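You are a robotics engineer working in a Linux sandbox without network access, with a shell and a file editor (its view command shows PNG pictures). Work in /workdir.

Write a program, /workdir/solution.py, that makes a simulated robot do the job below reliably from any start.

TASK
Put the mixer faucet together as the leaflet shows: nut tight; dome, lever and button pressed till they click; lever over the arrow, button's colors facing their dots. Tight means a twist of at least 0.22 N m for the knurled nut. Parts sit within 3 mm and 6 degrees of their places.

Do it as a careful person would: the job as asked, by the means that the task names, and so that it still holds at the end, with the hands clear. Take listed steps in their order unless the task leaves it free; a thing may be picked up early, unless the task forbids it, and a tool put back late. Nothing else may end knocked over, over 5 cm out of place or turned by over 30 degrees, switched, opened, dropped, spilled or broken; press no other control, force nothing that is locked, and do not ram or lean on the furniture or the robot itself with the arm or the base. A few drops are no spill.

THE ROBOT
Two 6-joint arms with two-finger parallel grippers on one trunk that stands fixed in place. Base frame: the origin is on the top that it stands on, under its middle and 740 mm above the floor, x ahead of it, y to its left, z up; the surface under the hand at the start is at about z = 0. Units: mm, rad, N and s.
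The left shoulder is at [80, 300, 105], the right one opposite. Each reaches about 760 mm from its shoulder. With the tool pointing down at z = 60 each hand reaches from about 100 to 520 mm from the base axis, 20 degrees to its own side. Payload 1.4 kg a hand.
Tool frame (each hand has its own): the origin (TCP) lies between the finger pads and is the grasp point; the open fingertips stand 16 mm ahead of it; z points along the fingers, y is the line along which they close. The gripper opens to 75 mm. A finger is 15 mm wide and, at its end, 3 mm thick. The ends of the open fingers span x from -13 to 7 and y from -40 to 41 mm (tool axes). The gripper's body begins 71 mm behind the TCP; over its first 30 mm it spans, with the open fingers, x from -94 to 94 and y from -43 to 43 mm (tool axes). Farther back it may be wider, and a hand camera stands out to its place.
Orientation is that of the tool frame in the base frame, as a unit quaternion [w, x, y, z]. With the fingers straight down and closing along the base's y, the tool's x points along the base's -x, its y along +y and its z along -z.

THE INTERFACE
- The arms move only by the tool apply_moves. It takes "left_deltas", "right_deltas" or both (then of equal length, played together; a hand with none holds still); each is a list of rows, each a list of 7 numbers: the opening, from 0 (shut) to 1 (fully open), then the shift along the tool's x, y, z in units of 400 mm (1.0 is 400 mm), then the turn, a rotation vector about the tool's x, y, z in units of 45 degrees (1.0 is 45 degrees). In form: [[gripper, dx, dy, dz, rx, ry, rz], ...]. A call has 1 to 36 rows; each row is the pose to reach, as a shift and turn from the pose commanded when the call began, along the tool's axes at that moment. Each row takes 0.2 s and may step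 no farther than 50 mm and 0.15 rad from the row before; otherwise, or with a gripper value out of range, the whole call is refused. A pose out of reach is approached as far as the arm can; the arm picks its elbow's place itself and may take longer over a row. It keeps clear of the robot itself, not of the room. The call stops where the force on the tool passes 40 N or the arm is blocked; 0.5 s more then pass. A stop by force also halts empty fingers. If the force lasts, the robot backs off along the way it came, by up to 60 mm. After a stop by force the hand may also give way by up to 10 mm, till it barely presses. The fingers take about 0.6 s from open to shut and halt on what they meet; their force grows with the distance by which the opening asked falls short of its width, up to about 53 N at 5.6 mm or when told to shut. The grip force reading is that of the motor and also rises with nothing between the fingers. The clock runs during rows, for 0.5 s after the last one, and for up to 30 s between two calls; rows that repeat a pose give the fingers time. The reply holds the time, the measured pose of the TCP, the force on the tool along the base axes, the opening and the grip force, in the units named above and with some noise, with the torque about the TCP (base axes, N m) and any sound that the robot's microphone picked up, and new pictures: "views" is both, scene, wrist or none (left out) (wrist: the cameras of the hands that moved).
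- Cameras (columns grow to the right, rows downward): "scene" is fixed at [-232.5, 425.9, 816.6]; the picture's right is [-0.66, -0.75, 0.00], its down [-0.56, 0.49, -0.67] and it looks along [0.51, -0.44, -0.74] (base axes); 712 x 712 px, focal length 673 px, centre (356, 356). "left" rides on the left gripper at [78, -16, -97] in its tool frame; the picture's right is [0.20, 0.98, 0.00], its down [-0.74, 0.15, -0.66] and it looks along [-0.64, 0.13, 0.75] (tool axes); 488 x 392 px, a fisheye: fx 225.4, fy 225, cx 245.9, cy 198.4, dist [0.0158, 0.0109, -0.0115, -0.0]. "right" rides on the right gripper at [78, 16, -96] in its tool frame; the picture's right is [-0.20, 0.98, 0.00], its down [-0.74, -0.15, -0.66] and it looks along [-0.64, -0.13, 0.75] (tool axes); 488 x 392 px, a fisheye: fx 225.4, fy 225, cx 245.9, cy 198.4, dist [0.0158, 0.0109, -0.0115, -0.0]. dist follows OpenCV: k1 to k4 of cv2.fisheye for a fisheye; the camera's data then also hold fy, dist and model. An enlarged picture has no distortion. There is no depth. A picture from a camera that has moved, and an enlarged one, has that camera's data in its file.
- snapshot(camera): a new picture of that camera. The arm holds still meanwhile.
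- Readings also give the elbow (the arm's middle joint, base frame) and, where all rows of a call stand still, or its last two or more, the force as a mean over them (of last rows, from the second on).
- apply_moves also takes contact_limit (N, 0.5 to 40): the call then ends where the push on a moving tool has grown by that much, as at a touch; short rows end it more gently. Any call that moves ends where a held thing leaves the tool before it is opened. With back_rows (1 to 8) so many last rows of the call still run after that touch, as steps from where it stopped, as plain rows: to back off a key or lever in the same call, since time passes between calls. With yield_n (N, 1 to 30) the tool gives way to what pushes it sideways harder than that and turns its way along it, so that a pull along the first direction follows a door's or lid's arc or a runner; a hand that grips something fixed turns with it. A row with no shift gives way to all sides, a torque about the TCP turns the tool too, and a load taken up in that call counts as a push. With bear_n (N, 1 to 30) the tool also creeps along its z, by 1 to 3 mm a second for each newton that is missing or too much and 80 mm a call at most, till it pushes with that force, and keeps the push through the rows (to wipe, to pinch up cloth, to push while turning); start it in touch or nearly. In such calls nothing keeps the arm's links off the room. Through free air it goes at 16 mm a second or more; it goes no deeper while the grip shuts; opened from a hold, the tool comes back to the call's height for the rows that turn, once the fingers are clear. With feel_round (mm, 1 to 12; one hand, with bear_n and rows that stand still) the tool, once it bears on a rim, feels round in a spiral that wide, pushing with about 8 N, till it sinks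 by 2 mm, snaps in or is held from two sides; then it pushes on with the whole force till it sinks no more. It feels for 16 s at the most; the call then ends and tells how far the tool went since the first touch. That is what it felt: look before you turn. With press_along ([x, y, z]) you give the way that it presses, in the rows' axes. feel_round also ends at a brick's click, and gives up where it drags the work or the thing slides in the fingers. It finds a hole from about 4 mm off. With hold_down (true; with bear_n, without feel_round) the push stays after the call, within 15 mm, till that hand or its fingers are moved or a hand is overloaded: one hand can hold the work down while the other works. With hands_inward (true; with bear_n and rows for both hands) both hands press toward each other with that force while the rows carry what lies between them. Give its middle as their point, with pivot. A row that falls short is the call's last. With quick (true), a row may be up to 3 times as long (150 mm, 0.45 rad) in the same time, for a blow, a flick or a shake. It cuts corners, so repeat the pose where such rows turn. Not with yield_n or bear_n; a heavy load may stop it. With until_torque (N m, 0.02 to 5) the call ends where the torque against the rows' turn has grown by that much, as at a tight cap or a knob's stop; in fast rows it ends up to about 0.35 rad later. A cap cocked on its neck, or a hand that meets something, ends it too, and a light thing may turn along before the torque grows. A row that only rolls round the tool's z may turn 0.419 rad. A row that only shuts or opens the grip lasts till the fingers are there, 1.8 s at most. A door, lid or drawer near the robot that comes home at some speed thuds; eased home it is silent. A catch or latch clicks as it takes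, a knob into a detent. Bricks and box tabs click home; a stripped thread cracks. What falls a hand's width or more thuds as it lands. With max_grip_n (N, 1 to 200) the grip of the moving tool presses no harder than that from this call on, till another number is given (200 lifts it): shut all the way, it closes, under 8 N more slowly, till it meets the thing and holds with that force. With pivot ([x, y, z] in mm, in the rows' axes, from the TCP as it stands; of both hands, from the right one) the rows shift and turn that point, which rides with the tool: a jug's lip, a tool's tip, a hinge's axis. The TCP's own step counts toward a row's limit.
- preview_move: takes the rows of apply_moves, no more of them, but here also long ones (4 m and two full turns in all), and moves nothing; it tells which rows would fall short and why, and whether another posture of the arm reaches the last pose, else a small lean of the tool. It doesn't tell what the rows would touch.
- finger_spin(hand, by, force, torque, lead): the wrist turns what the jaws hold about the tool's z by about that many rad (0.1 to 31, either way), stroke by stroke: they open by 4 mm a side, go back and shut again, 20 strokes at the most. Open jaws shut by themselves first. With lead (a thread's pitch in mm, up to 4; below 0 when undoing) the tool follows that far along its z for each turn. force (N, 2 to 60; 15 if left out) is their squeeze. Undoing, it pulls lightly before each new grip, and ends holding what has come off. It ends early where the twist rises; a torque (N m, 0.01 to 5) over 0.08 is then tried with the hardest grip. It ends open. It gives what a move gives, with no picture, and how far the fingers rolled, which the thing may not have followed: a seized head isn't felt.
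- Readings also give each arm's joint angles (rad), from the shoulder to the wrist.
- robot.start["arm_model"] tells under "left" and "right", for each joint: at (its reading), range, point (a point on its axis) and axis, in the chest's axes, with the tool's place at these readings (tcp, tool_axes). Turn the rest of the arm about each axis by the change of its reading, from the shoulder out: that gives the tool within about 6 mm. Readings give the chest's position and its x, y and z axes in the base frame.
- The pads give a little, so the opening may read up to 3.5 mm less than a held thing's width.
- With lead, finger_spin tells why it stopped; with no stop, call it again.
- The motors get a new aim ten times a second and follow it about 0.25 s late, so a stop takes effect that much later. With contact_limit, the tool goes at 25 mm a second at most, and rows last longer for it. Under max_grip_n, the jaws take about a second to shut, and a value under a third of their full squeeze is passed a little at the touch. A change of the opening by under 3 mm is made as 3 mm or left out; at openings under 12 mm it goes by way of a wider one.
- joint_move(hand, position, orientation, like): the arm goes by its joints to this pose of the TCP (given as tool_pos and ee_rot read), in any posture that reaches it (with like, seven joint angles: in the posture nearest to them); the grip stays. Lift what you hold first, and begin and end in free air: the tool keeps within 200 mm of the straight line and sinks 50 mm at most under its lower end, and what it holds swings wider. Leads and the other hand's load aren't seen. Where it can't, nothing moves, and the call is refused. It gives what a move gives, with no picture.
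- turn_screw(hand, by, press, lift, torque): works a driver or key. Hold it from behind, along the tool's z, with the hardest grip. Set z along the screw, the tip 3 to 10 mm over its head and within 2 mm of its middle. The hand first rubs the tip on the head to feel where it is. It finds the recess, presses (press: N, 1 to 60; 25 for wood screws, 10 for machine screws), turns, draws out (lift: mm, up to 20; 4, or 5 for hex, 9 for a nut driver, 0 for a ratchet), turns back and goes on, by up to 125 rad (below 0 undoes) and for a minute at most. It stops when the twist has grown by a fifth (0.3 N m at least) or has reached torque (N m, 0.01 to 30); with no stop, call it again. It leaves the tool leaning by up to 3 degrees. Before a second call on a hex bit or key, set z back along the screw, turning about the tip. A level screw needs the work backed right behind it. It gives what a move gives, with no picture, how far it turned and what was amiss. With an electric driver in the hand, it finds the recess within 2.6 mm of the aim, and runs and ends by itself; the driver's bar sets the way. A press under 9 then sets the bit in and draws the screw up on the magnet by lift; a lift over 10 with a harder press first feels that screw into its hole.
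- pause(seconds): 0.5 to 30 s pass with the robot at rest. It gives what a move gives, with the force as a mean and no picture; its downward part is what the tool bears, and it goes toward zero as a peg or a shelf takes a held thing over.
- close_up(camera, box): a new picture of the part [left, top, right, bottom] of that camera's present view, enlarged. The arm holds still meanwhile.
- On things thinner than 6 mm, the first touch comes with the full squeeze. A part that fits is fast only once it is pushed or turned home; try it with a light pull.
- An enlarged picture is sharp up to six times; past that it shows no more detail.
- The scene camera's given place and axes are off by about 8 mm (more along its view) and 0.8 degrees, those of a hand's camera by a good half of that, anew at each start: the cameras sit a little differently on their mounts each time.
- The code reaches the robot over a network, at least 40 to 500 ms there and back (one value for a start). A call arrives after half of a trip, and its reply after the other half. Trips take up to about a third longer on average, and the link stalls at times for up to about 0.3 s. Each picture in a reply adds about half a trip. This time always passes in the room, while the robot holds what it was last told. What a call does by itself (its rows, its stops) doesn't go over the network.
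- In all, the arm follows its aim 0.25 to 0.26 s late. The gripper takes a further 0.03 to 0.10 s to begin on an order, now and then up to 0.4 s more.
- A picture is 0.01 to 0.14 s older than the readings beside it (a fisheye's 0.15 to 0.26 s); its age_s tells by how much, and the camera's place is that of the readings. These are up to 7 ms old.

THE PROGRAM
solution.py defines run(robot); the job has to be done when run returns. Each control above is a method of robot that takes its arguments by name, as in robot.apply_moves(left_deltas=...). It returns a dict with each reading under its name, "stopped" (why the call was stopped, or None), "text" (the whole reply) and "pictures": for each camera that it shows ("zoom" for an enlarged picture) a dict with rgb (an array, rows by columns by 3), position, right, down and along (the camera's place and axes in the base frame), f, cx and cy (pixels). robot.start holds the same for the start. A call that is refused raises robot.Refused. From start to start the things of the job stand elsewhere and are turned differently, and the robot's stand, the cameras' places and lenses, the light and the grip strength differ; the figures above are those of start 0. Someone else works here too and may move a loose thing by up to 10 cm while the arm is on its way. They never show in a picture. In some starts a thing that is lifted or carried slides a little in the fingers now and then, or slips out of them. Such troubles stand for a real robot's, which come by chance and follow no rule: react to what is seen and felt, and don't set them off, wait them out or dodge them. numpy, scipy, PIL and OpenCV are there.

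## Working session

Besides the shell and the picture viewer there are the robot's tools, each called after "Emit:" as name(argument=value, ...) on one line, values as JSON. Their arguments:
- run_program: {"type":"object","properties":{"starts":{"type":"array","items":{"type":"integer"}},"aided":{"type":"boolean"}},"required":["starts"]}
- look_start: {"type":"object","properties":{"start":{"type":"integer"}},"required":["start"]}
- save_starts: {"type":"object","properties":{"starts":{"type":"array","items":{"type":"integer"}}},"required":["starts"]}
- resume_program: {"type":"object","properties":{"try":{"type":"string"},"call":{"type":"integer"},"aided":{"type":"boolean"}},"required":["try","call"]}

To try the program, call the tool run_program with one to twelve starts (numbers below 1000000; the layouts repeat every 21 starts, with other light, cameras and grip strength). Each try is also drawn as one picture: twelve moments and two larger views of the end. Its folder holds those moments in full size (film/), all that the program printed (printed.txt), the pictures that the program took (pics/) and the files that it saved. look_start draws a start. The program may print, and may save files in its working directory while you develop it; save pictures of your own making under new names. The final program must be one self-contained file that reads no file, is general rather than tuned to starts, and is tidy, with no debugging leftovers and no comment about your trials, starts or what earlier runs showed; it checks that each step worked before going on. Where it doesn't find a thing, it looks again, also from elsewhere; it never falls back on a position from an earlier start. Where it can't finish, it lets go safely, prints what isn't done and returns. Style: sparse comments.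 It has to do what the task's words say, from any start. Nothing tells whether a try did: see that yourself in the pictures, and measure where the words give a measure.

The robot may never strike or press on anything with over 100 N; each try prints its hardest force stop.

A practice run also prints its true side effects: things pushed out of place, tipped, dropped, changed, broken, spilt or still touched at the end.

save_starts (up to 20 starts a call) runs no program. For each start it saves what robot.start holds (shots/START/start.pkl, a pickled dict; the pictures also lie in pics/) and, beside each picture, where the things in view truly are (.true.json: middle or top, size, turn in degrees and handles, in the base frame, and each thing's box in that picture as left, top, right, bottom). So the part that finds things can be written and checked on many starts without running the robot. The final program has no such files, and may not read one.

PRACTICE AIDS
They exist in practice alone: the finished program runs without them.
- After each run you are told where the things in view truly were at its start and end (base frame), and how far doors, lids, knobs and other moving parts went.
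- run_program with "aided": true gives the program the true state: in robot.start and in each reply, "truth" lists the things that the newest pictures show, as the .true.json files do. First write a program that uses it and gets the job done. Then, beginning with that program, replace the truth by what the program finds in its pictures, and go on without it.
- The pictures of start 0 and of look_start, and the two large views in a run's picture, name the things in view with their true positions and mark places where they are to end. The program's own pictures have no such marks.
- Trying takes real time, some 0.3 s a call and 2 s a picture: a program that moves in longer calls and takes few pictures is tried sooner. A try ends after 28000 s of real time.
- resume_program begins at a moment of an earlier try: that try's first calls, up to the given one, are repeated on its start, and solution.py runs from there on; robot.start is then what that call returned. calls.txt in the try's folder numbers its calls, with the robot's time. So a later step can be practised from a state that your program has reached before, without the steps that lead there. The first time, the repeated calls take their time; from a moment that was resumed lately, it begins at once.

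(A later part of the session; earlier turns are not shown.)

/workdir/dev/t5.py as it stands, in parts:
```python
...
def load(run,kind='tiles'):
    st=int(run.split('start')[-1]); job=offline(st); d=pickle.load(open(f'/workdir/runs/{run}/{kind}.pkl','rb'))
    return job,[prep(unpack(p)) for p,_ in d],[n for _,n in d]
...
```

```bash
cd /workdir; cat dev/harness.py dev/full.py dev/build.py dev/ed.py dev/probe2.py dev/b1.py; cat log.sh brief.sh; ls runs | tail -15
```

```text
"""dev only: checkpoints, truth, pictures"""
import pickle, glob, os, time, sys, io, resource
import sol
from sol import *
np.set_printoptions(precision=2,suppress=True,linewidth=190)
ST=int(os.getcwd().split('start')[-1].split('_')[0]) if 'start' in os.getcwd() else -1
class Proxy:
    def __init__(s,robot): s.r=robot; s.start=robot.start; s.Refused=robot.Refused; s.n=0; s.t=robot.start['time_s']; s.t0=time.time(); s.truth=robot.start.get('truth'); s.pics=0; s.nt=0; s.wait=0
    def __getattr__(s,k):
        f=getattr(s.r,k)
        def g(**kw):
            t=time.time(); r=f(**kw); s.wait+=time.time()-t; s.n+=1; s.t=r.get('time_s',s.t); s.last=r; s.nt=s.n if 'time_s' in r else s.nt
            if r.get('pictures'): s.pics+=1
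            if r.get('truth'): s.truth=r['truth']
            if k in ('apply_moves','finger_spin','pause'):
                ex=[l for l in r['text'].split('\n') if not l.startswith(('time_s','left_','right_','chest','stops so far')) and 'joints allow' not in l]
                if ex: print('   [%d]'%s.n,' | '.join(ex)[:300])
            return r
        return g
class P(pickle.Pickler):
    def persistent_id(s,o):
        if isinstance(o,Proxy): return 'robot'
        if isinstance(o,Shape):
            for k,v in vars(sol).items():
                if v is o: return k
            for i,v in enumerate(TRAYS):
                if v is o: return 'TRAYS%d'%i
def unp(path,robot):
    class U(pickle.Unpickler):
        def persistent_load(s,k): return robot if k=='robot' else TRAYS[int(k[5:])] if k.startswith('TRAYS') else getattr(sol,k)
    return U(open(path,'rb')).load()
def save(job,label=''):
    r=job.robot; print(f'== CKPT call {r.nt} t={r.t} real={time.time()-r.t0:.0f} wait={r.wait:.0f} pics={r.pics} rss={resource.getrusage(0).ru_maxrss>>10} {label}')
    P(open(f'ck_{r.t:.1f}.pkl','wb')).dump((r.n,job))
def restore(robot):
    if robot.t==0: return None
    f=sorted(glob.glob(f'/workdir/runs/*_start{ST}/ck_{robot.t:.1f}.pkl'))[-1]; robot.n,job=unp(f,robot); print('restored',f)
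    for p,q in zip(job.parts,kit()):
        for k,v in vars(q).items():
            if k!='pose' and (k not in STATE or not hasattr(p,k)): setattr(p,k,v)
    if not hasattr(job,'sounds'):
        job.sounds=[]
        for a in job.arms: a.sounds=job.sounds
    for p in job.done:
        if p.shape is SPOUT: p.grip_x,p.width,p.opening,p.grips=OUTLET,25,40,{88:0,94:.6}
    return job
STATE=()
NAMES={'foot ring':'foot ring','lower glide ring':'glide ring','upper glide ring':'glide ring','spout':'swivel spout','cartridge':'valve cartridge','nut':'knurled nut','dome':'dome cover','lever':'faucet lever','button':'hot and cold button'}
def all_truth(st):
    import json
    T={}
    for s in range(st%21,42,21):
        for f in glob.glob(f'/workdir/shots/{s}/pics/*.true.json'):
            for t in json.load(open(f))['things']: T[(t['name'],tuple(t['centre']))]=t
        if T: break
    return list(T.values())
def seed(cell,truth):
    b=np.array([t for t in truth if t['name']=='faucet block'][0]['centre'])*[1,1,0]; used=[]
    for p in cell.parts:
        c=[t for t in truth if t['name']==NAMES[p.name] and t not in used]
        if not c: print('no truth',p.name); continue
        t=c[0]; used.append(t); R=turn(0,0,rad(t['yaw']+90))@turn(0,-rad(t['tilt']),0)
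        if p.shape is SPOUT and t['tilt']==80: R=pose(Rotation.from_matrix([[0,.16,.99],[-.96,-.26,.04],[.26,-.95,.16]]).as_matrix(),0)
        p.pose=shift(*(t['centre']-b))@R@shift(*-p.shape.middle)
    cell.trays=[Thing('tray',TRAYS[int(t['size'][2]<50)],shift(*(t['centre']-b)[:2],0)@turn(0,0,rad(t['yaw']+90))) for t in truth if t['name']=='parts tray' and t['size'][0]>200]
    cell.ground=FLOOR
def pp(T): return f"{T[:3,3]} yaw {np.degrees(heading(T)):.1f} tilt {np.degrees(tilt(T)):.1f}"
def draw(v,items,z=2):
    im=cv2.resize(v.rgb,None,fx=z,fy=z,interpolation=cv2.INTER_CUBIC)
    for shape,T in items:
        for u in v.pixel(at(T,shape.edges(at(inv(T),v.eye))[0])):
            if abs(u).max()<3000: cv2.circle(im,tuple(np.round((u+.5)*z-.5).astype(int).tolist()),2,(0,255,0),-1)
    return im
def pack(v): return dict(rgb=v.rgb,f=v.f,cx=v.centre[0]+.5,cy=v.centre[1]+.5,camera=v.camera,free=v.free>0)
def unpack(d):
    v=View(d,d['camera']); v.free=d['free'].astype(np.float32); return v
class Fake:
    def __init__(s,st): s.start=pickle.load(open(f'/workdir/shots/{st}/start.pkl','rb'))
def offline(st):
    job=Job(Fake(st)); T=all_truth(st); seed(job.cell,T); b=[t for t in T if t['name']=='faucet block'][0]['centre']
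    for a in job.arms: a.stand=shift(-b[0],-b[1],0); a.motors=a.aim=a.parking()
    return job
def note(label,part,view,T,score):
    n=len(glob.glob('v_*.jpg')); print(f'  {label} #{n} {part.name}: {pp(T)} score {score:.2f}')
    cv2.imwrite(f'v_{n:03}_{label}.jpg',draw(view,[(part.shape,T)])[...,::-1]); pickle.dump((label,part.name,pack(view),T,score),open(f'v_{n:03}.pkl','wb'))
sol.note=note; sol.pp=pp
if ST>=0: sys.stdout=open('log.txt','w',buffering=1)
STATE=('last_seen','loose','opening','failed_grasps','leeway')
View.__getstate__=lambda s:{k:({} if k=='edge_maps' else v) for k,v in vars(s).items()}
def note_trays(job):
    c=Cell(job.arms)
    try: seed(c,all_truth(ST))
    except Exception: pass
    for t in job.cell.trays: print('  tray',pp(t.pose),[pp(u.pose) for u in c.trays if u.shape is t.shape][:1])
    pickle.dump([(pack(v),None) for v in job.views],open('tiles.pkl','wb'))
def checkpoint(job,label):
    if label=='found':
        c=Cell(job.arms)
        try:
            seed(c,all_truth(ST))
            for p in job.parts:
                q=min([q for q in c.parts if q.shape is p.shape and q.pose is not None],key=lambda q:norm(q.middle()-p.middle()))
                print(f'  err {p.name:17}',p.middle()-q.middle(),'yaw',np.degrees(wrap(heading(p.pose)-heading(q.pose))).round()*p.keyed,'tilt',np.degrees(tilt(p.pose)).round(),np.degrees(tilt(q.pose)).round())
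        except Exception as e: print('no truth',e)
    if label.startswith('done') and job.robot.truth: print('  truth',[(t['name'][-8:],t['centre'],t['yaw'],t['tilt']) for t in job.robot.truth if t['name'] in (NAMES[job.done[-1].name],'faucet block')])
    save(job,label)
sol.note_trays=note_trays; sol.checkpoint=checkpoint
from harness import *
def run(robot):
    robot=Proxy(robot); job=restore(robot)
    if not job: sol.run(robot); print('END',robot.t,time.time()-robot.t0); return
    job.block=job.cell.block; job.views=getattr(job,'views',[])
    try:
        for p in job.parts:
            if p.pose is None and p.last_seen is None: job.find(p)
        for p in job.parts[len(job.done):]:
            job.mount(p); job.done.append(p); checkpoint(job,'done '+p.name)
            if p.shape is SPOUT: p.grip_x,p.width,p.opening,p.grips=OUTLET,25,40,{88:0,94:.6}
        for p in job.parts:
            if p.shape in (SPOUT,LEVER): job.mount(p)
        print('The faucet is assembled.')
    except (Trouble,Missing) as e: print('Stopped',e)
    job.retire()
import glob
open('/workdir/dev/sol.py','w').write(''.join(open(f).read() for f in sorted(glob.glob('/workdir/src/[a-z]_*.py'))).rstrip()+'\n')
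def sub(f,a,b,n=1):
    f='/workdir/'+f; s=open(f).read(); assert a in s,(f,a); open(f,'w').write(s.replace(a,b) if n==0 else s.replace(a,b,n))
def cut(f,a,b,new):
    f='/workdir/'+f; s=open(f).read(); i=s.index(a); j=s.index(b,i+1) if b else len(s); open(f,'w').write(s[:i]+new+s[j:])
from harness import *
def run(robot):
    robot=Proxy(robot); n,job=unp('/workdir/runs/036_start10/ck_1091.8.pkl',robot)
    for a in job.arms: a.read(robot.start); a.slacken()
    job.block=job.cell.block
    part=job.parts[7]; part.pose=shift(-123.3,-298,3.2)@turn(0,0,rad(20))@turn(0,-rad(14),0)
    old=Arm.allows
    def allows(s,T):
        r=old(s,T); print(s.name,r,(inv(s.stand)@T)[:3,3].round(),'dir',T[:3,2].round(2),'q',s.motors_for(T),robot.last['text'][:260].replace('\n',' | ')); return r
    Arm.allows=allows
    job.move(job.arms[0],job.arms[0].parking()); job.move(job.arms[1],job.arms[1].parking())
    for k in range(5):
        t,p,a=job.targets(part); arm,g,goal=job.cell.plan(part,t,p,a); print('PLAN',job.cell.cost,pp(goal))
        job.move(job.arms[1],job.arms[1].motors_for(shift(-123,-298,90)@leaning(rad(-100+40*k),rad(15))))
from harness import *
def pull(job,part):
    arm,grasp=job.cell.choose(part,part.pose[None],*grasps(part))
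    job.take(arm,part,raised(grasp,-1.5)); T=arm.tool; n=len(job.sounds); z=arm.carried[2,3]
    for f in range(0,40,2):
        arm.trace(T,-f); print('  pull',f,pp(arm.carried),arm.force,arm.width)
        if len(job.sounds)>n or arm.carried[2,3]>z+9: break
    arm.slacken(); job.withdraw(arm); return arm
def watch(job,arm,part,label):
    o=job.cell.other(arm); v=o.look(at(part.pose,part.shape.middle)+22*np.r_[np.eye(3),-np.eye(3)],3)
    n=len(glob.glob('w_*.jpg')); im=cv2.resize(v.rgb,None,fx=1,fy=1); cv2.putText(im,label,(10,40),0,1.2,(255,255,0),2); cv2.imwrite(f'w_{n:03}.jpg',im[...,::-1])
def press(job,part,flex,ahead=0):
    azimuth, lean = np.reshape(np.meshgrid(rad(range(0, 360, 10)), rad(range(6, 42, 7))), (2, -1))
    tips = fingertips(azimuth, lean, ahead, part.shape.middle[2] + part.shape.half[2])
    choice = job.cell.choose(part, part.pose[None], raised(tips, 3), ((lean - rad(13)) / rad(15)) ** 2)
    arm, T = choice[0], part.pose @ raised(choice[1], -3); o=job.cell.other(arm)
    print('press',arm.name,'lean',np.degrees(np.arcsin(-T[2,0])),'dir',T[:3,2],'aim',at(T,[6,0,16]))
    arm.opening, heard = part.span, len(job.sounds)
    job.travel(arm, arm.motors_for(raised(T, 35)))
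    T = shift(*(at(job.sight_block(arm), T[:3, 3]) - at(job.block.pose, T[:3, 3]))[:2], 0) @ T
    print('  trimmed',at(T,[6,0,16]))
    print('  miss',arm.descend(raised(T, 2.5), [6, 0, 16], 0.6))
    for _ in range(30):
        c,q=job.cell.viewpoint(o,at(part.pose,part.shape.middle),230,rad(12),10,part)
        if q is not None and job.cell.gaps(o,q[None],o.opening,parked=False).min()>15:
            try: job.move(o,q); break
            except Trouble as e: print(e)
    watch(job,arm,part,'hover')
    for force in range(3, 32, 4):
        stop = arm.trace(T, force)
        print("  push", force, at(arm.tool, [6, 0, 16]), np.degrees(rotvec(arm.tool @ inv(T))), arm.force, arm.width)
        watch(job,arm,part,str(force))
        if stop or len(job.sounds) > heard: break
    arm.trace(T); watch(job,arm,part,'off')
    job.move(o,o.parking())
    arm.rise(35)
def run(robot):
    robot=Proxy(robot); job=restore(robot); job.block=job.cell.block
    part=job.parts[-1]; job.done=job.parts[:-1]
    print('is',pp(part.pose))
    press(job,part,0); job.inspect(part)
    for k in range(3):
        arm=pull(job,part); job.move_part(part); job.inspect(part)
        press(job,part,0); job.inspect(part)
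cut -c1-${2:-150} /workdir/runs/$1/log.txt
#!/bin/bash
# brief.sh run [from] : log without the detail lines
grep -v "^    slide\|^    wiggle\|^  push\|^   slip\|^   moved\|^  pre \|^  grasp\|^  settle\|^  hand\|^  trim\|^  find\|^  tray\|^  err\|^  stroke\|^  truth" /workdir/runs/$1/log.txt | cut -c1-${2:-140}
034_start2
035_start2
036_start10
036_start19
036_start2
036_start6
036_start7
037_start10
038_start10
039_start26
039_start29
039_start31
039_start35
039_start40
040_start40
```

```bash
cd /workdir; cat dev/w8.py; for r in 039_start26 039_start31 039_start35 039_start40 039_start29; do echo "== $r"; awk '/done dome/{f=1} /done lever/{f=0} f' runs/$r/log.txt | grep -v "wiggle" | cut -c1-170 | head -60; done
```

```text
from harness import *
out=[]
for f in sys.argv[1:]:
    d=pickle.load(open('/workdir/runs/'+f+'.pkl','rb')); v=unpack(d[2]); p=[p for p in kit() if p.name==d[1]][0]; T=d[3]
    T,s=fit([v],p.shape,T,[.05]*3+[2]*3); print(f,round(s,2),round(d[4],2),pp(T))
    uv=v.pixel(at(T,p.shape.skin)); c=uv.mean(0); r=np.ptp(uv,axis=0).max()*.65; z=500/(2*r)
    M=np.array([[z,0,250-z*c[0]],[0,z,250-z*c[1]]]); im=cv2.warpAffine(v.rgb,M,(500,500),flags=cv2.INTER_CUBIC); im2=im.copy()
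    for u in v.pixel(at(T,p.shape.edges(at(inv(T),v.eye))[0])): cv2.circle(im2,tuple(np.round(M@[*u,1]).astype(int).tolist()),1,(0,255,0),-1)
    out.append(np.vstack([im,im2]))
cv2.imwrite('/tmp/m.jpg',np.hstack(out)[...,::-1])
== 039_start26
== CKPT call 508 t=1066.5 real=1075 wait=939 pics=115 rss=419 done dome
lever right 1.9 spare 15 h 10.0 [  0.   -0.  143.5] yaw -0.0 tilt 0.0 lean 29.0
  pre #63 lever: [  -6.02 -345.33    7.06] yaw 20.7 tilt 9.2 score 0.73
  pre #64 lever: [  -4.66 -342.7     5.75] yaw 21.2 tilt 8.4 score 0.66
  pre #65 lever: [  -1.36 -340.79    5.45] yaw 19.7 tilt 11.2 score 0.63
  grasp miss [ 0.32 -0.62  0.84] width 33.0 [ 1.2 -0.8 -0.1]
   weigh 0.64 0.63 [-3.92 -0.09  1.11] [0.64 0.85 0.23]
  hand #66 lever: [ -1.57  -5.48 170.71] yaw 0.9 tilt 3.5 score 0.64
   moved in hand [-0.57 -2.47  0.49] [-1.11  1.3   0.7 ]
== CKPT call 524 t=1090.9 real=1096 wait=957 pics=119 rss=419 hover lever
  trim [-0.11  0.42  0.44]
   weigh 0.65 0.68 [-5.2  -0.3   1.54] [0.6  0.76 0.22]
  hand #67 lever: [  0.02  -0.89 171.18] yaw 0.0 tilt 0.3 score 0.65
   moved in hand [ 0.17 -0.01 -0.07] [-0.17 -0.    0.01]
  settle [-0.43  0.14 -0.66] [ -0.55   0.56 162.78] yaw -0.1 tilt 0.1
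    slide 156.8 [  0.36   0.74 158.86] yaw -0.1 tilt 0.1 [ 0.8  2.3 -0.2]
    slide 149.9 [  0.25   1.31 158.35] yaw -0.1 tilt 1.3 [0.6 0.9 3.8]
lever: the lever does not go on
lever right 1.1 spare 15 h 11.0 [  -1.36 -340.79    5.45] yaw 19.7 tilt 11.2 lean 31.0
   weigh 0.63 0.62 [ 0.06 -0.03 -0.02] [-0.11 -0.02 -0.  ]
  hand #68 lever: [  -2.88 -341.07   72.5 ] yaw 19.2 tilt 9.7 score 0.63
   moved in hand [0.56 0.41 0.15] [ 0.15 -0.06 -0.1 ]
lever right 1.9 spare 15 h 10.0 [  0.    0.  143.5] yaw 0.0 tilt 0.0 lean 29.0
  pre #69 lever: [  -6.65 -341.95    6.52] yaw 20.2 tilt 9.7 score 0.72
  pre #70 lever: [  -7.67 -342.31    6.53] yaw 20.2 tilt 9.4 score 0.75
  pre #71 lever: [  -6.72 -342.63    6.22] yaw 20.0 tilt 9.3 score 0.65
  grasp miss [ 0.7  -0.03 -1.44] width 33.2 [ 0.3 -0.2 -0.2]
   weigh 0.58 0.63 [-0.71 -0.2   0.24] [-0.31 -0.5  -0.23]
  hand #72 lever: [  1.93  -2.83 167.69] yaw 0.0 tilt 1.5 score 0.58
   moved in hand [ 1.18 -0.46 -0.77] [ 0.57  0.47 -0.22]
== CKPT call 602 t=1210.8 real=1249 wait=1105 pics=126 rss=419 hover lever
  trim [-0.08  0.05  0.27]
   weigh 0.58 0.68 [-1.39 -0.5   0.36] [-0.89 -0.2  -0.09]
  hand #73 lever: [ -1.64  -0.6  169.43] yaw -0.2 tilt 1.2 score 0.68
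   moved in hand [-1.38 -0.25  0.34] [-0.57 -0.24 -0.12]
  settle [-0.23  0.26  0.4 ] [ -0.31   0.32 163.67] yaw 0.0 tilt 0.1
    slide 157.7 [ -0.44   0.07 158.87] yaw 0.1 tilt 0.2 [-0.7  0.5 -1.5]
    slide 149.9 [  0.82  -0.54 156.61] yaw -0.1 tilt 0.7 [0.8 1.6 2. ]
    slide 147.5 [  0.42  -0.03 147.27] yaw 0.7 tilt 0.7 [1.6 0.9 0. ]
    slide 142.8 [  0.54   0.13 144.13] yaw -0.2 tilt 0.4 [2.  1.6 1.6]
   weigh 0.63 0.63 [ 1.04  0.96 -0.52] [ 0.72 -0.2  -0.07]
  seat #74 lever: [  0.34   0.2  145.35] yaw -0.0 tilt 2.9 score 0.63
  push 3 [ -1.07  -2.06 175.12] [-0.5   0.56 -0.11] [-1.4 -0.2  1.4] 20.2
  push 7 [ -0.82  -1.72 174.2 ] [-0.76  0.79 -0.11] [-0.5 -1.4  4.2] 20.2
  push 11 [ -1.15  -1.95 173.39] [-0.85  0.94 -0.21] [-0.3 -1.   8.8] 20.2
  push 15 [ -2.27  -2.31 172.38] [-1.05  0.98 -0.02] [ 0.7  0.3 13.7] 20.2
  push 19 [ -2.97  -3.6  171.37] [-1.4   1.35 -0.11] [ 0.5  0.3 14.8] 20.2
   [636] heard: snap
  push 23 [ -3.82  -3.7  169.04] [-1.74  1.58 -0.03] [ 0.7 -1.1 18.9] 20.0
   weigh 0.59 0.62 [-0.12 -0.83 -0.18] [-1.47  0.06 -2.32]
  seat #75 lever: [  0.34   1.15 143.65] yaw -1.2 tilt 1.3 score 0.59
  truth [('et lever', [277.0, -13.0, 159.0], -91.0, 0), ('et block', [315.0, -13.0, 61.0], -90.0, 0)]
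== 039_start31
== CKPT call 492 t=1007.1 real=1035 wait=898 pics=116 rss=416 done dome
lever right 4.9 spare 15 h 9.0 [-125.   -300.      4.39] yaw 20.0 tilt 15.0 lean 15.0
  pre #62 lever: [-101.76 -301.81    1.09] yaw 113.5 tilt 7.0 score 0.77
  pre #63 lever: [-101.24 -301.62    0.75] yaw 113.5 tilt 6.9 score 0.84
  pre #64 lever: [-100.72 -301.51    0.98] yaw 113.6 tilt 6.9 score 0.85
  grasp miss [ 0.76 -0.27  0.68] width 33.1 [0.4 0.  0.9]
   weigh 0.79 0.79 [0.24 0.09 0.11] [ 0.07 -0.16  0.24]
  hand #65 lever: [-124.59 -302.11   74.96] yaw 21.7 tilt 14.8 score 0.79
   moved in hand [-0.36 -0.83 -1.06] [1.44 0.17 1.12]
lever right 2.0 spare 15 h 9.0 [  0.   -0.  143.5] yaw 0.0 tilt 0.0 lean 22.0
  pre #66 lever: [-121.43 -298.89    3.65] yaw 21.3 tilt 14.2 score 0.69
  pre #67 lever: [-121.61 -299.07    3.72] yaw 21.4 tilt 14.0 score 0.69
  pre #68 lever: [-122.26 -299.56    3.75] yaw 21.4 tilt 14.2 score 0.70
  grasp miss [-0.59 -0.32 -0.97] width 32.8 [-0.2  0.1  0.3]
   weigh 0.57 0.57 [ 1.06  0.13 -0.47] [ 0.24 -0.11  0.12]
  hand #69 lever: [  2.44  -2.17 172.88] yaw -1.3 tilt 1.4 score 0.57
   moved in hand [ 2.76 -0.69 -1.22] [-0.37 -0.1  -1.04]
== CKPT call 536 t=1078.2 real=1089 wait=946 pics=124 rss=416 hover lever
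  trim [-0.09  0.31 -0.  ]
   weigh 0.64 0.66 [ 0.19  0.49 -0.07] [ 1.12 -0.11  0.08]
  hand #70 lever: [  3.94  -0.27 170.63] yaw 0.5 tilt 0.7 score 0.64
   moved in hand [ 2.88  0.29 -1.31] [ 0.28 -0.53  0.68]
  settle [-0.47 -0.    0.48] [ -0.56   0.31 163.48] yaw -0.1 tilt 0.1
    slide 157.5 [  0.54   1.38 158.86] yaw -0.1 tilt 0.2 [0.8 0.9 2.1]
    slide 149.9 [  0.3   1.5 158.4] yaw 0.0 tilt 1.5 [ 0.7 -0.1  5. ]
    slide 144.6 [  4.45  -0.3  149.7 ] yaw 0.1 tilt 1.9 [ 0.8 -1.2  1.1]
    slide 142.5 [  3.97   0.25 145.2 ] yaw -0.2 tilt 1.5 [ 0.7 -1.4 -0.8]
   weigh 0.64 0.53 [ 4.08  1.21 -1.46] [ 0.2  -1.73 -0.94]
  seat #71 lever: [  0.82  -0.27 145.26] yaw -0.7 tilt 2.9 score 0.64
  push 3 [ -0.16  -1.7  175.58] [-0.06  0.2   0.12] [1.1 1.4 1.9] 19.8
  push 7 [ -0.73  -1.37 174.71] [0.08 0.45 0.13] [0.5 0.1 5.9] 19.8
  push 11 [ -1.48  -1.47 173.93] [0.09 0.6  0.18] [ 2.   0.9 11.2] 19.8
  push 15 [ -2.43  -1.8  173.16] [0.02 0.76 0.21] [ 0.3  1.1 12.3] 19.8
  push 19 [ -3.79  -3.05 172.04] [-0.2   1.23  0.25] [-0.9  0.3 15.7] 19.8
   [594] heard: snap
  push 23 [ -4.35  -2.57 169.57] [-0.15  1.49  0.36] [ 1.8  1.  18.3] 19.8
   weigh 0.54 0.64 [ 0.62 -0.28 -0.04] [-0.7  -1.06 -1.02]
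  seat #72 lever: [  0.79   0.23 143.  ] yaw -0.4 tilt 0.7 score 0.64
  truth [('et lever', [278.0, -113.0, 159.0], -91.0, 0), ('et block', [315.0, -113.0, 61.0], -90.0, 0)]
== 039_start35
== CKPT call 528 t=1054.4 real=1107 wait=963 pics=118 rss=415 done dome
lever left 3.2 spare 15 h 9.0 [ -0.    0.  143.5] yaw -0.0 tilt 0.0 lean 15.0
  pre #66 lever: [-167.6  -210.59    2.08] yaw -50.8 tilt 15.0 score 0.78
  pre #67 lever: [-167.74 -211.1     2.29] yaw -50.8 tilt 14.5 score 0.78
  pre #68 lever: [-165.21 -211.58    2.15] yaw -49.7 tilt 15.3 score 0.72
  grasp miss [ 0.93  0.28 -2.04] width 33.0 [-0.4  1.4  0.2]
   weigh 0.62 0.63 [-0.07  0.49 -0.03] [0.93 0.15 0.02]
  hand #69 lever: [ -2.63   0.84 174.64] yaw -3.3 tilt 2.1 score 0.62
   moved in hand [-2.56  0.91  1.54] [-0.92  1.25 -2.24]
== CKPT call 547 t=1086.2 real=1132 wait=986 pics=122 rss=415 hover lever
  trim [ 0.15 -0.8   0.53]
   weigh 0.63 0.63 [-0.03  0.15 -0.05] [ 0.33  0.11 -0.03]
  hand #70 lever: [  0.18  -2.4  172.96] yaw -0.3 tilt 1.1 score 0.63
   moved in hand [ 0.69 -0.44 -0.87] [ 0.08  0.51 -0.31]
  settle [0.23 0.42 0.49] [  0.38  -0.38 164.03] yaw 0.1 tilt 0.1
    slide 158.0 [  0.74  -0.64 157.66] yaw 0.0 tilt 0.1 [ 1.2 -0.8  0.3]
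    slide 148.7 [  0.34  -0.87 152.33] yaw 0.0 tilt 0.4 [ 0.2 -0.2 -0.7]
    slide 143.0 [  0.4   -0.89 143.85] yaw 0.1 tilt 0.7 [ 1.6 -0.5  1.9]
   weigh 0.73 0.73 [-0.03  0.31 -0.24] [-0.07  0.23  0.33]
  seat #71 lever: [  0.2    0.73 144.97] yaw -1.3 tilt 2.1 score 0.73
  push 3 [ -1.71   0.52 174.44] [ 0.01  0.07 -0.06] [1.4 0.1 3.8] 19.8
  push 7 [ -2.37   0.93 173.67] [ 0.01  0.23 -0.11] [0.6 0.2 6.9] 19.8
  push 11 [ -2.9    1.16 173.1 ] [ 0.06  0.34 -0.03] [ 0.8 -0.9  8.9] 19.8
  push 15 [ -3.73   1.3  172.02] [ 0.11  0.44 -0.09] [ 0.7 -1.  12.8] 19.8
  push 19 [ -5.43   2.19 170.51] [ 0.29  0.75 -0.19] [ 0.3  0.5 15.4] 19.8
   [578] heard: snap
  push 23 [ -5.96   1.98 169.55] [ 0.46  0.9  -0.15] [ 0.9  0.  16.9] 19.8
   weigh 0.56 0.57 [-1.28 -0.9   0.55] [-0.15  0.53  0.37]
  seat #72 lever: [  0.11   0.92 143.35] yaw 0.6 tilt 0.3 score 0.56
   weigh 0.67 0.67 [-0.1  -0.12  0.04] [-0.16  0.04  0.01]
  seat #73 lever: [ -0.11   0.84 143.46] yaw 0.5 tilt 0.5 score 0.67
  truth [('et lever', [277.0, 87.0, 159.0], -90.0, 0), ('et block', [315.0, 87.0, 61.0], -90.0, 0)]
== 039_start40
== CKPT call 504 t=997.4 real=1067 wait=936 pics=111 rss=411 done dome
lever right 4.2 spare 15 h 9.0 [  -5.   -180.      8.39] yaw 80.0 tilt 15.0 lean 22.0
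  pre #60 lever: [ -39.72 -305.78    2.72] yaw 114.0 tilt 0.2 score 0.80
  pre #61 lever: [ -40.33 -305.31    1.8 ] yaw 114.1 tilt 0.2 score 0.77
  pre #62 lever: [ -38.65 -305.42    2.71] yaw 114.3 tilt 0.4 score 0.80
  grasp miss [-0.44  0.37  0.27] width 33.0 [0.4 0.  2.9]
   weigh 0.81 0.79 [-0.44 -0.32 -0.31] [-0.17 -0.07  0.07]
  hand #63 lever: [  -8.46 -183.28   74.43] yaw 79.5 tilt 14.1 score 0.81
   moved in hand [-2.8  -0.86 -0.97] [-0.06  0.5  -0.45]
lever right 2.1 spare 15 h 9.0 [ -0.   -0.  143.5] yaw 0.0 tilt 0.0 lean 22.0
  pre #64 lever: [  -6.29 -176.87    7.6 ] yaw 80.9 tilt 14.0 score 0.73
  pre #65 lever: [  -6.21 -176.11    7.42] yaw 81.2 tilt 14.0 score 0.73
  pre #66 lever: [  -5.68 -176.95    7.7 ] yaw 80.7 tilt 13.7 score 0.70
  grasp miss [ 0.14 -0.43  0.34] width 32.9 [ 0.7 -0.3  1.2]
   weigh 0.65 0.53 [ 6.99 -0.09 -2.69] [ 0.68 -2.5   1.86]
  hand #67 lever: [ -0.95  -1.42 172.32] yaw 0.2 tilt 3.3 score 0.65
   moved in hand [-0.94 -1.16 -0.48] [-1.04  1.11  0.05]
== CKPT call 548 t=1061.1 real=1122 wait=984 pics=119 rss=411 hover lever
  trim [-0.25  0.35 -0.45]
   weigh 0.59 0.5 [ 6.99 -0.34 -2.79] [ 0.2  -2.26  1.92]
  hand #68 lever: [ -0.15  -0.45 171.38] yaw -0.2 tilt 1.2 score 0.59
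   moved in hand [ 0.88  0.15 -0.26] [ 0.6  -0.74  0.05]
  settle [0.25 0.06 0.03] [ -0.     0.41 162.57] yaw -0.1 tilt 0.3
    slide 156.6 [ -0.21   0.   152.91] yaw 0.1 tilt 0.7 [0.8 0.9 0.4]
    slide 143.9 [ -0.56   0.55 144.71] yaw 0.1 tilt 0.2 [2.  1.9 0.8]
   weigh 0.58 0.68 [-0.62 -0.48  0.67] [-0.54 -1.35 -0.53]
  seat #69 lever: [ -0.58   0.52 145.82] yaw -0.1 tilt 3.0 score 0.68
  push 3 [ -3.36  -2.05 175.09] [-0.34  0.41 -0.07] [-0.5  0.2  1.5] 19.9
  push 7 [ -3.11  -2.59 174.  ] [-0.48  0.59 -0.18] [0.6 0.2 5.4] 19.9
  push 11 [ -4.43  -2.24 173.51] [-0.62  0.76 -0.07] [1.1 0.6 8.4] 19.9
  push 15 [ -4.57  -2.53 172.59] [-0.62  0.92 -0.01] [ 0.2 -0.8 11.8] 19.9
   [578] heard: snap
  push 19 [ -5.03  -4.01 171.01] [-0.83  1.18 -0.24] [ 0.8 -1.  16.4] 19.8
   weigh 0.65 0.64 [-0.11  0.1   0.06] [0.25 0.03 0.09]
  seat #70 lever: [  0.07   0.8  143.4 ] yaw 0.2 tilt 0.5 score 0.65
  truth [('et lever', [277.0, -113.0, 159.0], -90.0, 0), ('et block', [315.0, -113.0, 61.0], -90.0, 0)]
== 039_start29
== CKPT call 578 t=1057.8 real=1108 wait=959 pics=124 rss=425 done dome
lever right 3.8 spare 15 h 11.0 [  0.   -0.  143.5] yaw -0.0 tilt 0.0 lean 43.0
  pre #74 lever: [ -31.37 -318.      4.68] yaw 91.6 tilt 0.5 score 0.74
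  pre #75 lever: [ -30.46 -319.57    5.19] yaw 91.5 tilt 0.5 score 0.70
  pre #76 lever: [ -30.9  -317.95    5.03] yaw 91.7 tilt 1.1 score 0.69
  grasp miss [ 0.01 -0.54 -1.37] width 33.0 [ 0.8 -0.8  0.1]
   weigh 0.62 0.59 [ 3.31  0.08 -0.31] [ 0.35  0.21 -0.02]
  hand #77 lever: [  5.82  -4.62 166.97] yaw -0.9 tilt 2.7 score 0.62
   moved in hand [ 0.65 -2.05  0.11] [-0.54  1.24 -0.68]
== CKPT call 596 t=1089.9 real=1133 wait=981 pics=128 rss=425 hover lever
  trim [-0.03 -0.42 -0.26]
   weigh 0.63 0.63 [ 0.51 -0.36  0.13] [-0.88 -0.17  0.05]
  hand #78 lever: [ -1.6   -0.41 167.65] yaw 0.2 tilt 0.4 score 0.63
   moved in hand [-0.75  0.06  0.01] [-0.14 -0.08  0.13]
  settle [-0.05 -0.44  0.15] [ -0.07  -0.86 162.88] yaw 0.0 tilt 0.2
    slide 156.9 [  0.17   0.31 160.8 ] yaw 0.1 tilt 0.3 [ 0.6  0.6 -0.6]
    slide 151.1 [  2.2   -0.04 152.32] yaw 0.1 tilt 0.1 [ 0.8  1.7 -0.8]
    slide 143.3 [  1.57  -0.47 144.33] yaw -0.2 tilt 0.6 [0.9 2.1 0.6]
   weigh 0.67 0.68 [ 0.31 -0.43 -0.36] [ 0.07  0.19 -0.24]
  seat #79 lever: [  0.05  -0.5  144.79] yaw -0.1 tilt 1.0 score 0.67
  push 3 [ -1.08  -0.27 176.13] [ 0.09  0.12 -0.12] [ 0.6 -0.5  2.8] 19.8
  push 7 [ -1.17  -0.36 175.32] [ 0.09  0.12 -0.12] [-0.2  0.2  5.5] 19.8
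  push 11 [ -1.12   0.2  174.62] [ 0.33  0.31 -0.16] [ 0.  -0.8 10.5] 19.8
  push 15 [ -2.11   0.54 174.03] [ 0.47  0.33 -0.17] [ 0.3 -0.8 12.5] 19.8
  push 19 [ -2.92   1.22 173.1 ] [ 0.73  0.79 -0.22] [ 0.1  0.4 15.6] 19.8
   [627] heard: snap
  push 23 [ -3.76   1.92 170.59] [ 1.07  1.02 -0.28] [ 0.5  0.1 18.9] 19.8
   weigh 0.64 0.63 [ 0.43 -0.31 -0.29] [ 0.17 -0.18  0.35]
  seat #80 lever: [  0.09  -0.17 143.55] yaw -0.3 tilt 0.7 score 0.64
  truth [('et lever', [278.0, 87.0, 159.0], -90.0, 0), ('et block', [315.0, 87.0, 61.0], -90.0, 0)]
```

```bash
cd /workdir/dev; python3 w8.py 039_start26/v_067 039_start31/v_070 039_start40/v_068 039_start35/v_070
```

```text
039_start26/v_067 0.65 0.65 [  0.1   -0.88 171.16] yaw 0.0 tilt 0.3
039_start31/v_070 0.66 0.64 [  4.19   0.02 170.56] yaw 0.5 tilt 1.1
039_start40/v_068 0.63 0.59 [ -1.26  -0.25 171.78] yaw -0.2 tilt 1.0
039_start35/v_070 0.64 0.63 [  0.2   -2.47 172.97] yaw -0.2 tilt 1.2
```

View /tmp/m.jpg

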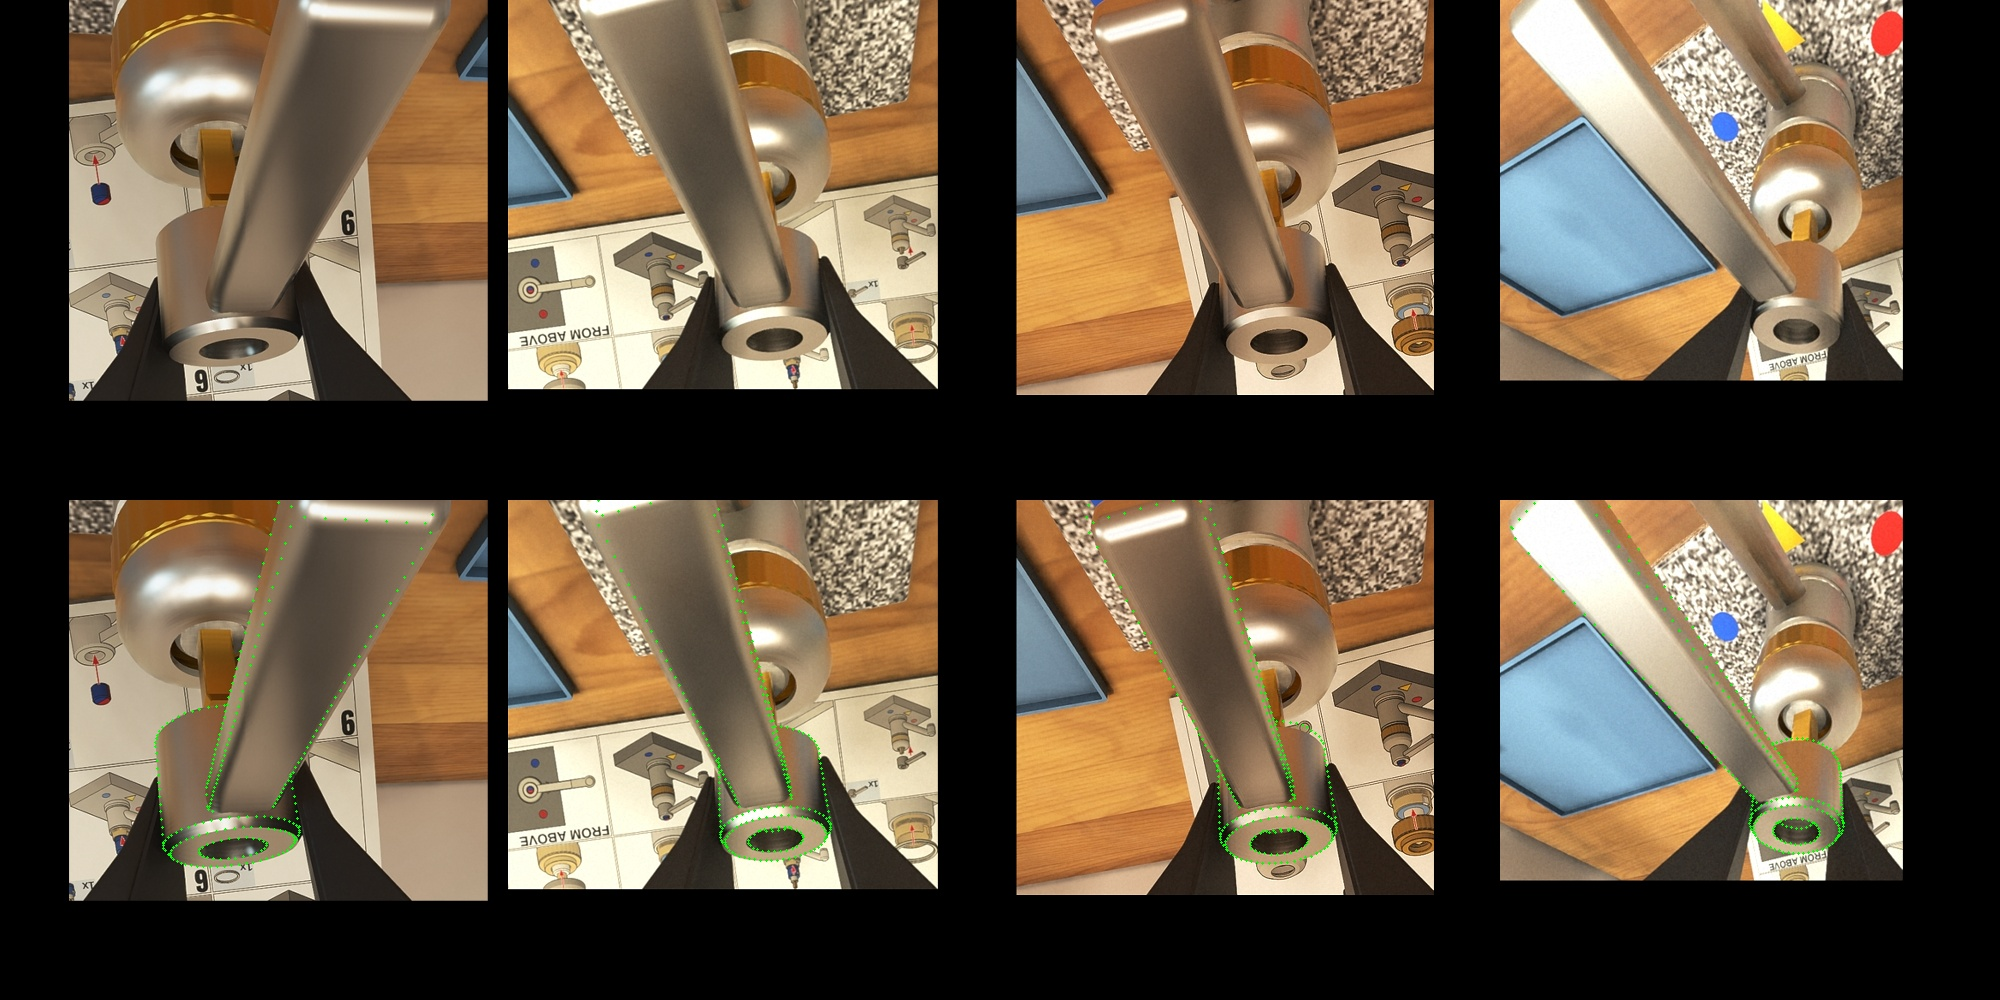

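```bash
cd /workdir/dev; cat > w10.py <<'EOF'
from harness import *
# collect lever views
L=[]
for f in sorted(glob.glob('/workdir/runs/03[2369]*/v_*.pkl')):
    d=pickle.load(open(f,'rb'))
    if d[1]=='lever': L.append((f[14:-4],d[0],d[4]))
print(len(L))
for l in L: print(l)
EOF
python3 w10.py | awk '{printf "%s  ", $0; if (NR%4==0) print ""}' | head -50; python3 w8.py 039_start35/v_071 039_start29/v_080 039_start31/v_064 039_start26/v_075
```

```text
222  ('032_start19/v_007', 'find', np.float32(0.8429307))  ('032_start19/v_057', 'pre', 0.7399020818371361)  ('032_start19/v_058', 'pre', 0.7851576257449724)  
('032_start19/v_059', 'pre', 0.7975004307470033)  ('032_start19/v_060', 'find', np.float32(0.65970254))  ('032_start19/v_061', 'find', np.float32(0.5137379))  ('032_start19/v_062', 'find', np.float32(0.7764236))  
('032_start4/v_008', 'find', np.float32(0.76607037))  ('032_start4/v_054', 'pre', 0.7449468166748796)  ('032_start4/v_055', 'pre', 0.7081646984397097)  ('032_start4/v_056', 'pre', 0.6535298794844409)  
('032_start4/v_057', 'hand', 0.6178767967516051)  ('032_start4/v_058', 'hand', 0.613348266411531)  ('032_start4/v_059', 'seat', 0.5855211664232518)  ('032_start4/v_060', 'seat', 0.6086081118520448)  
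('032_start4/v_079', 'seat', 0.5794583427576626)  ('033_start1/v_007', 'find', np.float64(0.7635881001531557))  ('033_start1/v_053', 'pre', 0.6600847001232971)  ('033_start1/v_054', 'pre', 0.7170974636954077)  
('033_start1/v_055', 'pre', 0.7967759538971321)  ('033_start1/v_056', 'hand', 0.8305523603853601)  ('033_start1/v_057', 'pre', 0.6142658496451361)  ('033_start1/v_058', 'pre', 0.6966368378840561)  
('033_start1/v_059', 'pre', 0.7113720612720402)  ('033_start1/v_060', 'hand', 0.6831602436034225)  ('033_start1/v_061', 'hand', 0.626579837762131)  ('033_start1/v_062', 'seat', 0.612995098030386)  
('033_start1/v_063', 'seat', 0.6320237684436637)  ('033_start1/v_095', 'seat', 0.555724758095947)  ('033_start1/v_096', 'seat', 0.5572430226657425)  ('033_start1/v_097', 'seat', 0.5592657834056637)  
('033_start14/v_007', 'find', np.float64(0.7592345368847259))  ('033_start14/v_061', 'pre', 0.6463297102967315)  ('033_start14/v_062', 'pre', 0.6416201249633462)  ('033_start14/v_063', 'pre', 0.6770790298610513)  
('033_start14/v_064', 'hand', 0.7006664579790405)  ('033_start14/v_065', 'pre', 0.7532266263883839)  ('033_start14/v_066', 'pre', 0.7437870622925751)  ('033_start14/v_067', 'pre', 0.7537968473660585)  
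('033_start14/v_068', 'hand', 0.5851944469343172)  ('033_start14/v_069', 'hand', 0.6232647787732167)  ('033_start14/v_070', 'seat', 0.6273201212677061)  ('033_start14/v_071', 'seat', 0.5605965380921527)  
('033_start14/v_072', 'seat', 0.6035670128318562)  ('033_start14/v_085', 'seat', 0.705231583661751)  ('033_start2/v_007', 'find', np.float64(0.7892409703571501))  ('033_start3/v_008', 'find', np.float64(0.8065034420318994))  
('033_start3/v_066', 'pre', 0.6657791914748142)  ('033_start3/v_067', 'pre', 0.7316782672718465)  ('033_start3/v_068', 'pre', 0.7071412487448862)  ('033_start3/v_069', 'hand', 0.651352427776118)  
('033_start3/v_070', 'hand', 0.6996193639694581)  ('033_start3/v_071', 'seat', 0.6439920718045574)  ('033_start3/v_072', 'seat', 0.6493641897703316)  ('033_start3/v_086', 'seat', 0.6934528814587337)  
('033_start5/v_007', 'find', np.float64(0.7725276715679112))  ('033_start5/v_065', 'pre', 0.7607747510098644)  ('033_start5/v_066', 'pre', 0.7596016070142876)  ('033_start5/v_067', 'pre', 0.6877239216791837)  
('033_start5/v_068', 'hand', 0.5818795161108328)  ('033_start5/v_069', 'hand', 0.6879758422893809)  ('033_start5/v_070', 'seat', 0.6269777407452608)  ('033_start5/v_071', 'seat', 0.6349878680947526)  
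('036_start10/v_009', 'find', np.float64(0.8245296692994123))  ('036_start10/v_059', 'pre', 0.7011358731872732)  ('036_start10/v_060', 'pre', 0.8262452492806724)  ('036_start10/v_061', 'pre', 0.8228499118732506)  
('036_start10/v_062', 'hand', 0.8230842633339545)  ('036_start10/v_063', 'pre', 0.7487296486740816)  ('036_start10/v_064', 'pre', 0.7594678597887715)  ('036_start10/v_065', 'pre', 0.7377945717377713)  
('036_start10/v_066', 'hand', 0.7638308368366907)  ('036_start10/v_067', 'pre', 0.716312080295944)  ('036_start10/v_068', 'pre', 0.733570203470421)  ('036_start10/v_069', 'pre', 0.7261534009901522)  
('036_start10/v_070', 'hand', 0.7472143884817042)  ('036_start10/v_071', 'pre', 0.7263565686707473)  ('036_start10/v_072', 'pre', 0.7345362159552674)  ('036_start10/v_073', 'pre', 0.7296881802967746)  
('036_start10/v_074', 'hand', 0.7505605771847796)  ('036_start10/v_075', 'pre', 0.7299802548539106)  ('036_start10/v_076', 'pre', 0.7469202312137568)  ('036_start10/v_077', 'pre', 0.7160694678030973)  
('036_start10/v_078', 'hand', 0.7583073489060675)  ('036_start10/v_079', 'pre', 0.7295711358158528)  ('036_start10/v_080', 'pre', 0.7432222594222989)  ('036_start10/v_081', 'pre', 0.7337729781196392)  
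('036_start10/v_082', 'hand', 0.7501529727432051)  ('036_start10/v_083', 'pre', 0.7174529288837034)  ('036_start10/v_084', 'pre', 0.7253540826913976)  ('036_start10/v_085', 'pre', 0.7344898803851369)  
('036_start10/v_086', 'hand', 0.7596587380443198)  ('036_start10/v_087', 'pre', 0.7379056471011399)  ('036_start10/v_088', 'pre', 0.7333999336049253)  ('036_start10/v_089', 'pre', 0.7348024586987628)  
('036_start10/v_090', 'hand', 0.7553761193518219)  ('036_start10/v_091', 'pre', 0.7268511581896135)  ('036_start10/v_092', 'pre', 0.7480966685224922)  ('036_start10/v_093', 'pre', 0.7280367582684434)  
('036_start10/v_094', 'hand', 0.7563990096772228)  ('036_start10/v_095', 'pre', 0.7348990026418767)  ('036_start10/v_096', 'pre', 0.7434639827110122)  ('036_start10/v_097', 'pre', 0.7301012326447336)  
('036_start10/v_098', 'hand', 0.7653498560050364)  ('036_start10/v_099', 'pre', 0.72708255165187)  ('036_start10/v_100', 'pre', 0.7512678952226732)  ('036_start10/v_101', 'pre', 0.7338413106539416)  
('036_start10/v_102', 'hand', 0.7421507746574617)  ('036_start10/v_103', 'pre', 0.7254197342570082)  ('036_start10/v_104', 'pre', 0.7240130450883377)  ('036_start10/v_105', 'pre', 0.7311611951128376)  
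('036_start10/v_106', 'hand', 0.768016570006948)  ('036_start10/v_107', 'pre', 0.7325300782616129)  ('036_start10/v_108', 'pre', 0.7278861181974475)  ('036_start10/v_109', 'pre', 0.7322955857069611)  
('036_start10/v_110', 'hand', 0.7593377361441157)  ('036_start10/v_111', 'pre', 0.7406341570737909)  ('036_start10/v_112', 'pre', 0.741043316469402)  ('036_start10/v_113', 'pre', 0.732270341367666)  
('036_start10/v_114', 'hand', 0.7569035310843708)  ('036_start19/v_011', 'find', np.float64(0.7874801166695637))  ('036_start2/v_007', 'find', np.float64(0.7638006639333075))  ('036_start2/v_057', 'pre', 0.701597612400508)  
('036_start2/v_058', 'pre', 0.7226166484426123)  ('036_start2/v_059', 'pre', 0.691425577948655)  ('036_start2/v_060', 'hand', 0.6442837001207908)  ('036_start2/v_061', 'hand', 0.6268798528514721)  
('036_start2/v_062', 'seat', 0.633366894412958)  ('036_start2/v_063', 'seat', 0.5924570777273358)  ('036_start2/v_096', 'seat', 0.6215694480571823)  ('036_start6/v_013', 'find', np.float64(0.797860165986021))  
('036_start6/v_077', 'pre', 0.5941196927948411)  ('036_start6/v_078', 'pre', 0.7120641292746277)  ('036_start6/v_079', 'pre', 0.5283229851194705)  ('036_start6/v_080', 'pre', 0.5448335875543033)  
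('036_start6/v_081', 'pre', 0.5933438682159182)  ('036_start6/v_082', 'pre', 0.7073849926439086)  ('036_start6/v_083', 'pre', 0.6691561764590614)  ('036_start6/v_084', 'pre', 0.5227080205022596)  
('036_start6/v_085', 'pre', 0.6036942605016324)  ('036_start6/v_086', 'pre', 0.24959718648007334)  ('036_start6/v_087', 'find', np.float64(0.7777380640387456))  ('036_start6/v_088', 'pre', 0.7228236566915354)  
('036_start6/v_089', 'pre', 0.7533434720513201)  ('036_start6/v_090', 'pre', 0.7050103805855753)  ('036_start6/v_091', 'hand', 0.66837631835698)  ('036_start6/v_092', 'hand', 0.7040700691424203)  
('036_start6/v_093', 'seat', 0.6795953232133848)  ('036_start6/v_094', 'seat', 0.5989285030711174)  ('036_start6/v_103', 'seat', 0.6247750701873622)  ('036_start7/v_007', 'find', np.float64(0.7884526085061156))  
('036_start7/v_057', 'pre', 0.6680056570083099)  ('036_start7/v_058', 'pre', 0.6966035844193195)  ('036_start7/v_059', 'pre', 0.719128002021819)  ('036_start7/v_060', 'hand', 0.8100477185190968)  
('036_start7/v_061', 'pre', 0.7502525558252341)  ('036_start7/v_062', 'pre', 0.7839047737800788)  ('036_start7/v_063', 'pre', 0.711169866165275)  ('036_start7/v_064', 'hand', 0.5732207631495855)  
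('036_start7/v_065', 'hand', 0.5954879312351794)  ('036_start7/v_066', 'seat', 0.6733845040175378)  ('036_start7/v_067', 'seat', 0.6275298847956017)  ('036_start7/v_076', 'seat', 0.6209429344054349)  
('039_start26/v_007', 'find', np.float64(0.8109450899128022))  ('039_start26/v_063', 'pre', 0.7336471834523209)  ('039_start26/v_064', 'pre', 0.6563019022394286)  ('039_start26/v_065', 'pre', 0.6334584535867074)  
('039_start26/v_066', 'hand', 0.6377274118062776)  ('039_start26/v_067', 'hand', 0.6497107931168935)  ('039_start26/v_068', 'hand', 0.6251392682015326)  ('039_start26/v_069', 'pre', 0.718664195455141)  
('039_start26/v_070', 'pre', 0.7482560225734091)  ('039_start26/v_071', 'pre', 0.652207807553529)  ('039_start26/v_072', 'hand', 0.5763799973397216)  ('039_start26/v_073', 'hand', 0.6779101878490176)  
('039_start26/v_074', 'seat', 0.6319553114300354)  ('039_start26/v_075', 'seat', 0.5891489010227087)  ('039_start26/v_084', 'seat', 0.6356977279810805)  ('039_start29/v_009', 'find', np.float64(0.8254718474822572))  
('039_start29/v_074', 'pre', 0.7365562179162289)  ('039_start29/v_075', 'pre', 0.7026355304540239)  ('039_start29/v_076', 'pre', 0.689473318326424)  ('039_start29/v_077', 'hand', 0.6228407116854294)  
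('039_start29/v_078', 'hand', 0.634902928636491)  ('039_start29/v_079', 'seat', 0.6684605298313265)  ('039_start29/v_080', 'seat', 0.639880195646902)  ('039_start31/v_007', 'find', np.float64(0.823468845250561))  
('039_start31/v_062', 'pre', 0.772283027887646)  ('039_start31/v_063', 'pre', 0.8378161513236687)  ('039_start31/v_064', 'pre', 0.8466534447340055)  ('039_start31/v_065', 'hand', 0.7871119269020983)  
('039_start31/v_066', 'pre', 0.6882169711447913)  ('039_start31/v_067', 'pre', 0.6947382418438347)  ('039_start31/v_068', 'pre', 0.69556419529109)  ('039_start31/v_069', 'hand', 0.5738214980945011)  
('039_start31/v_070', 'hand', 0.6390506194539031)  ('039_start31/v_071', 'seat', 0.6436003119883881)  ('039_start31/v_072', 'seat', 0.6449913384104227)  ('039_start31/v_081', 'seat', 0.6712224614113322)  
039_start35/v_071 0.73 0.73 [  0.18   0.9  144.79] yaw -1.0 tilt 1.9
039_start29/v_080 0.64 0.64 [  0.19  -0.14 143.49] yaw -0.2 tilt 0.5
039_start31/v_064 0.86 0.85 [-100.76 -301.48    1.01] yaw 113.7 tilt 6.9
039_start26/v_075 0.59 0.59 [  0.13   0.94 143.65] yaw -1.1 tilt 1.0
```

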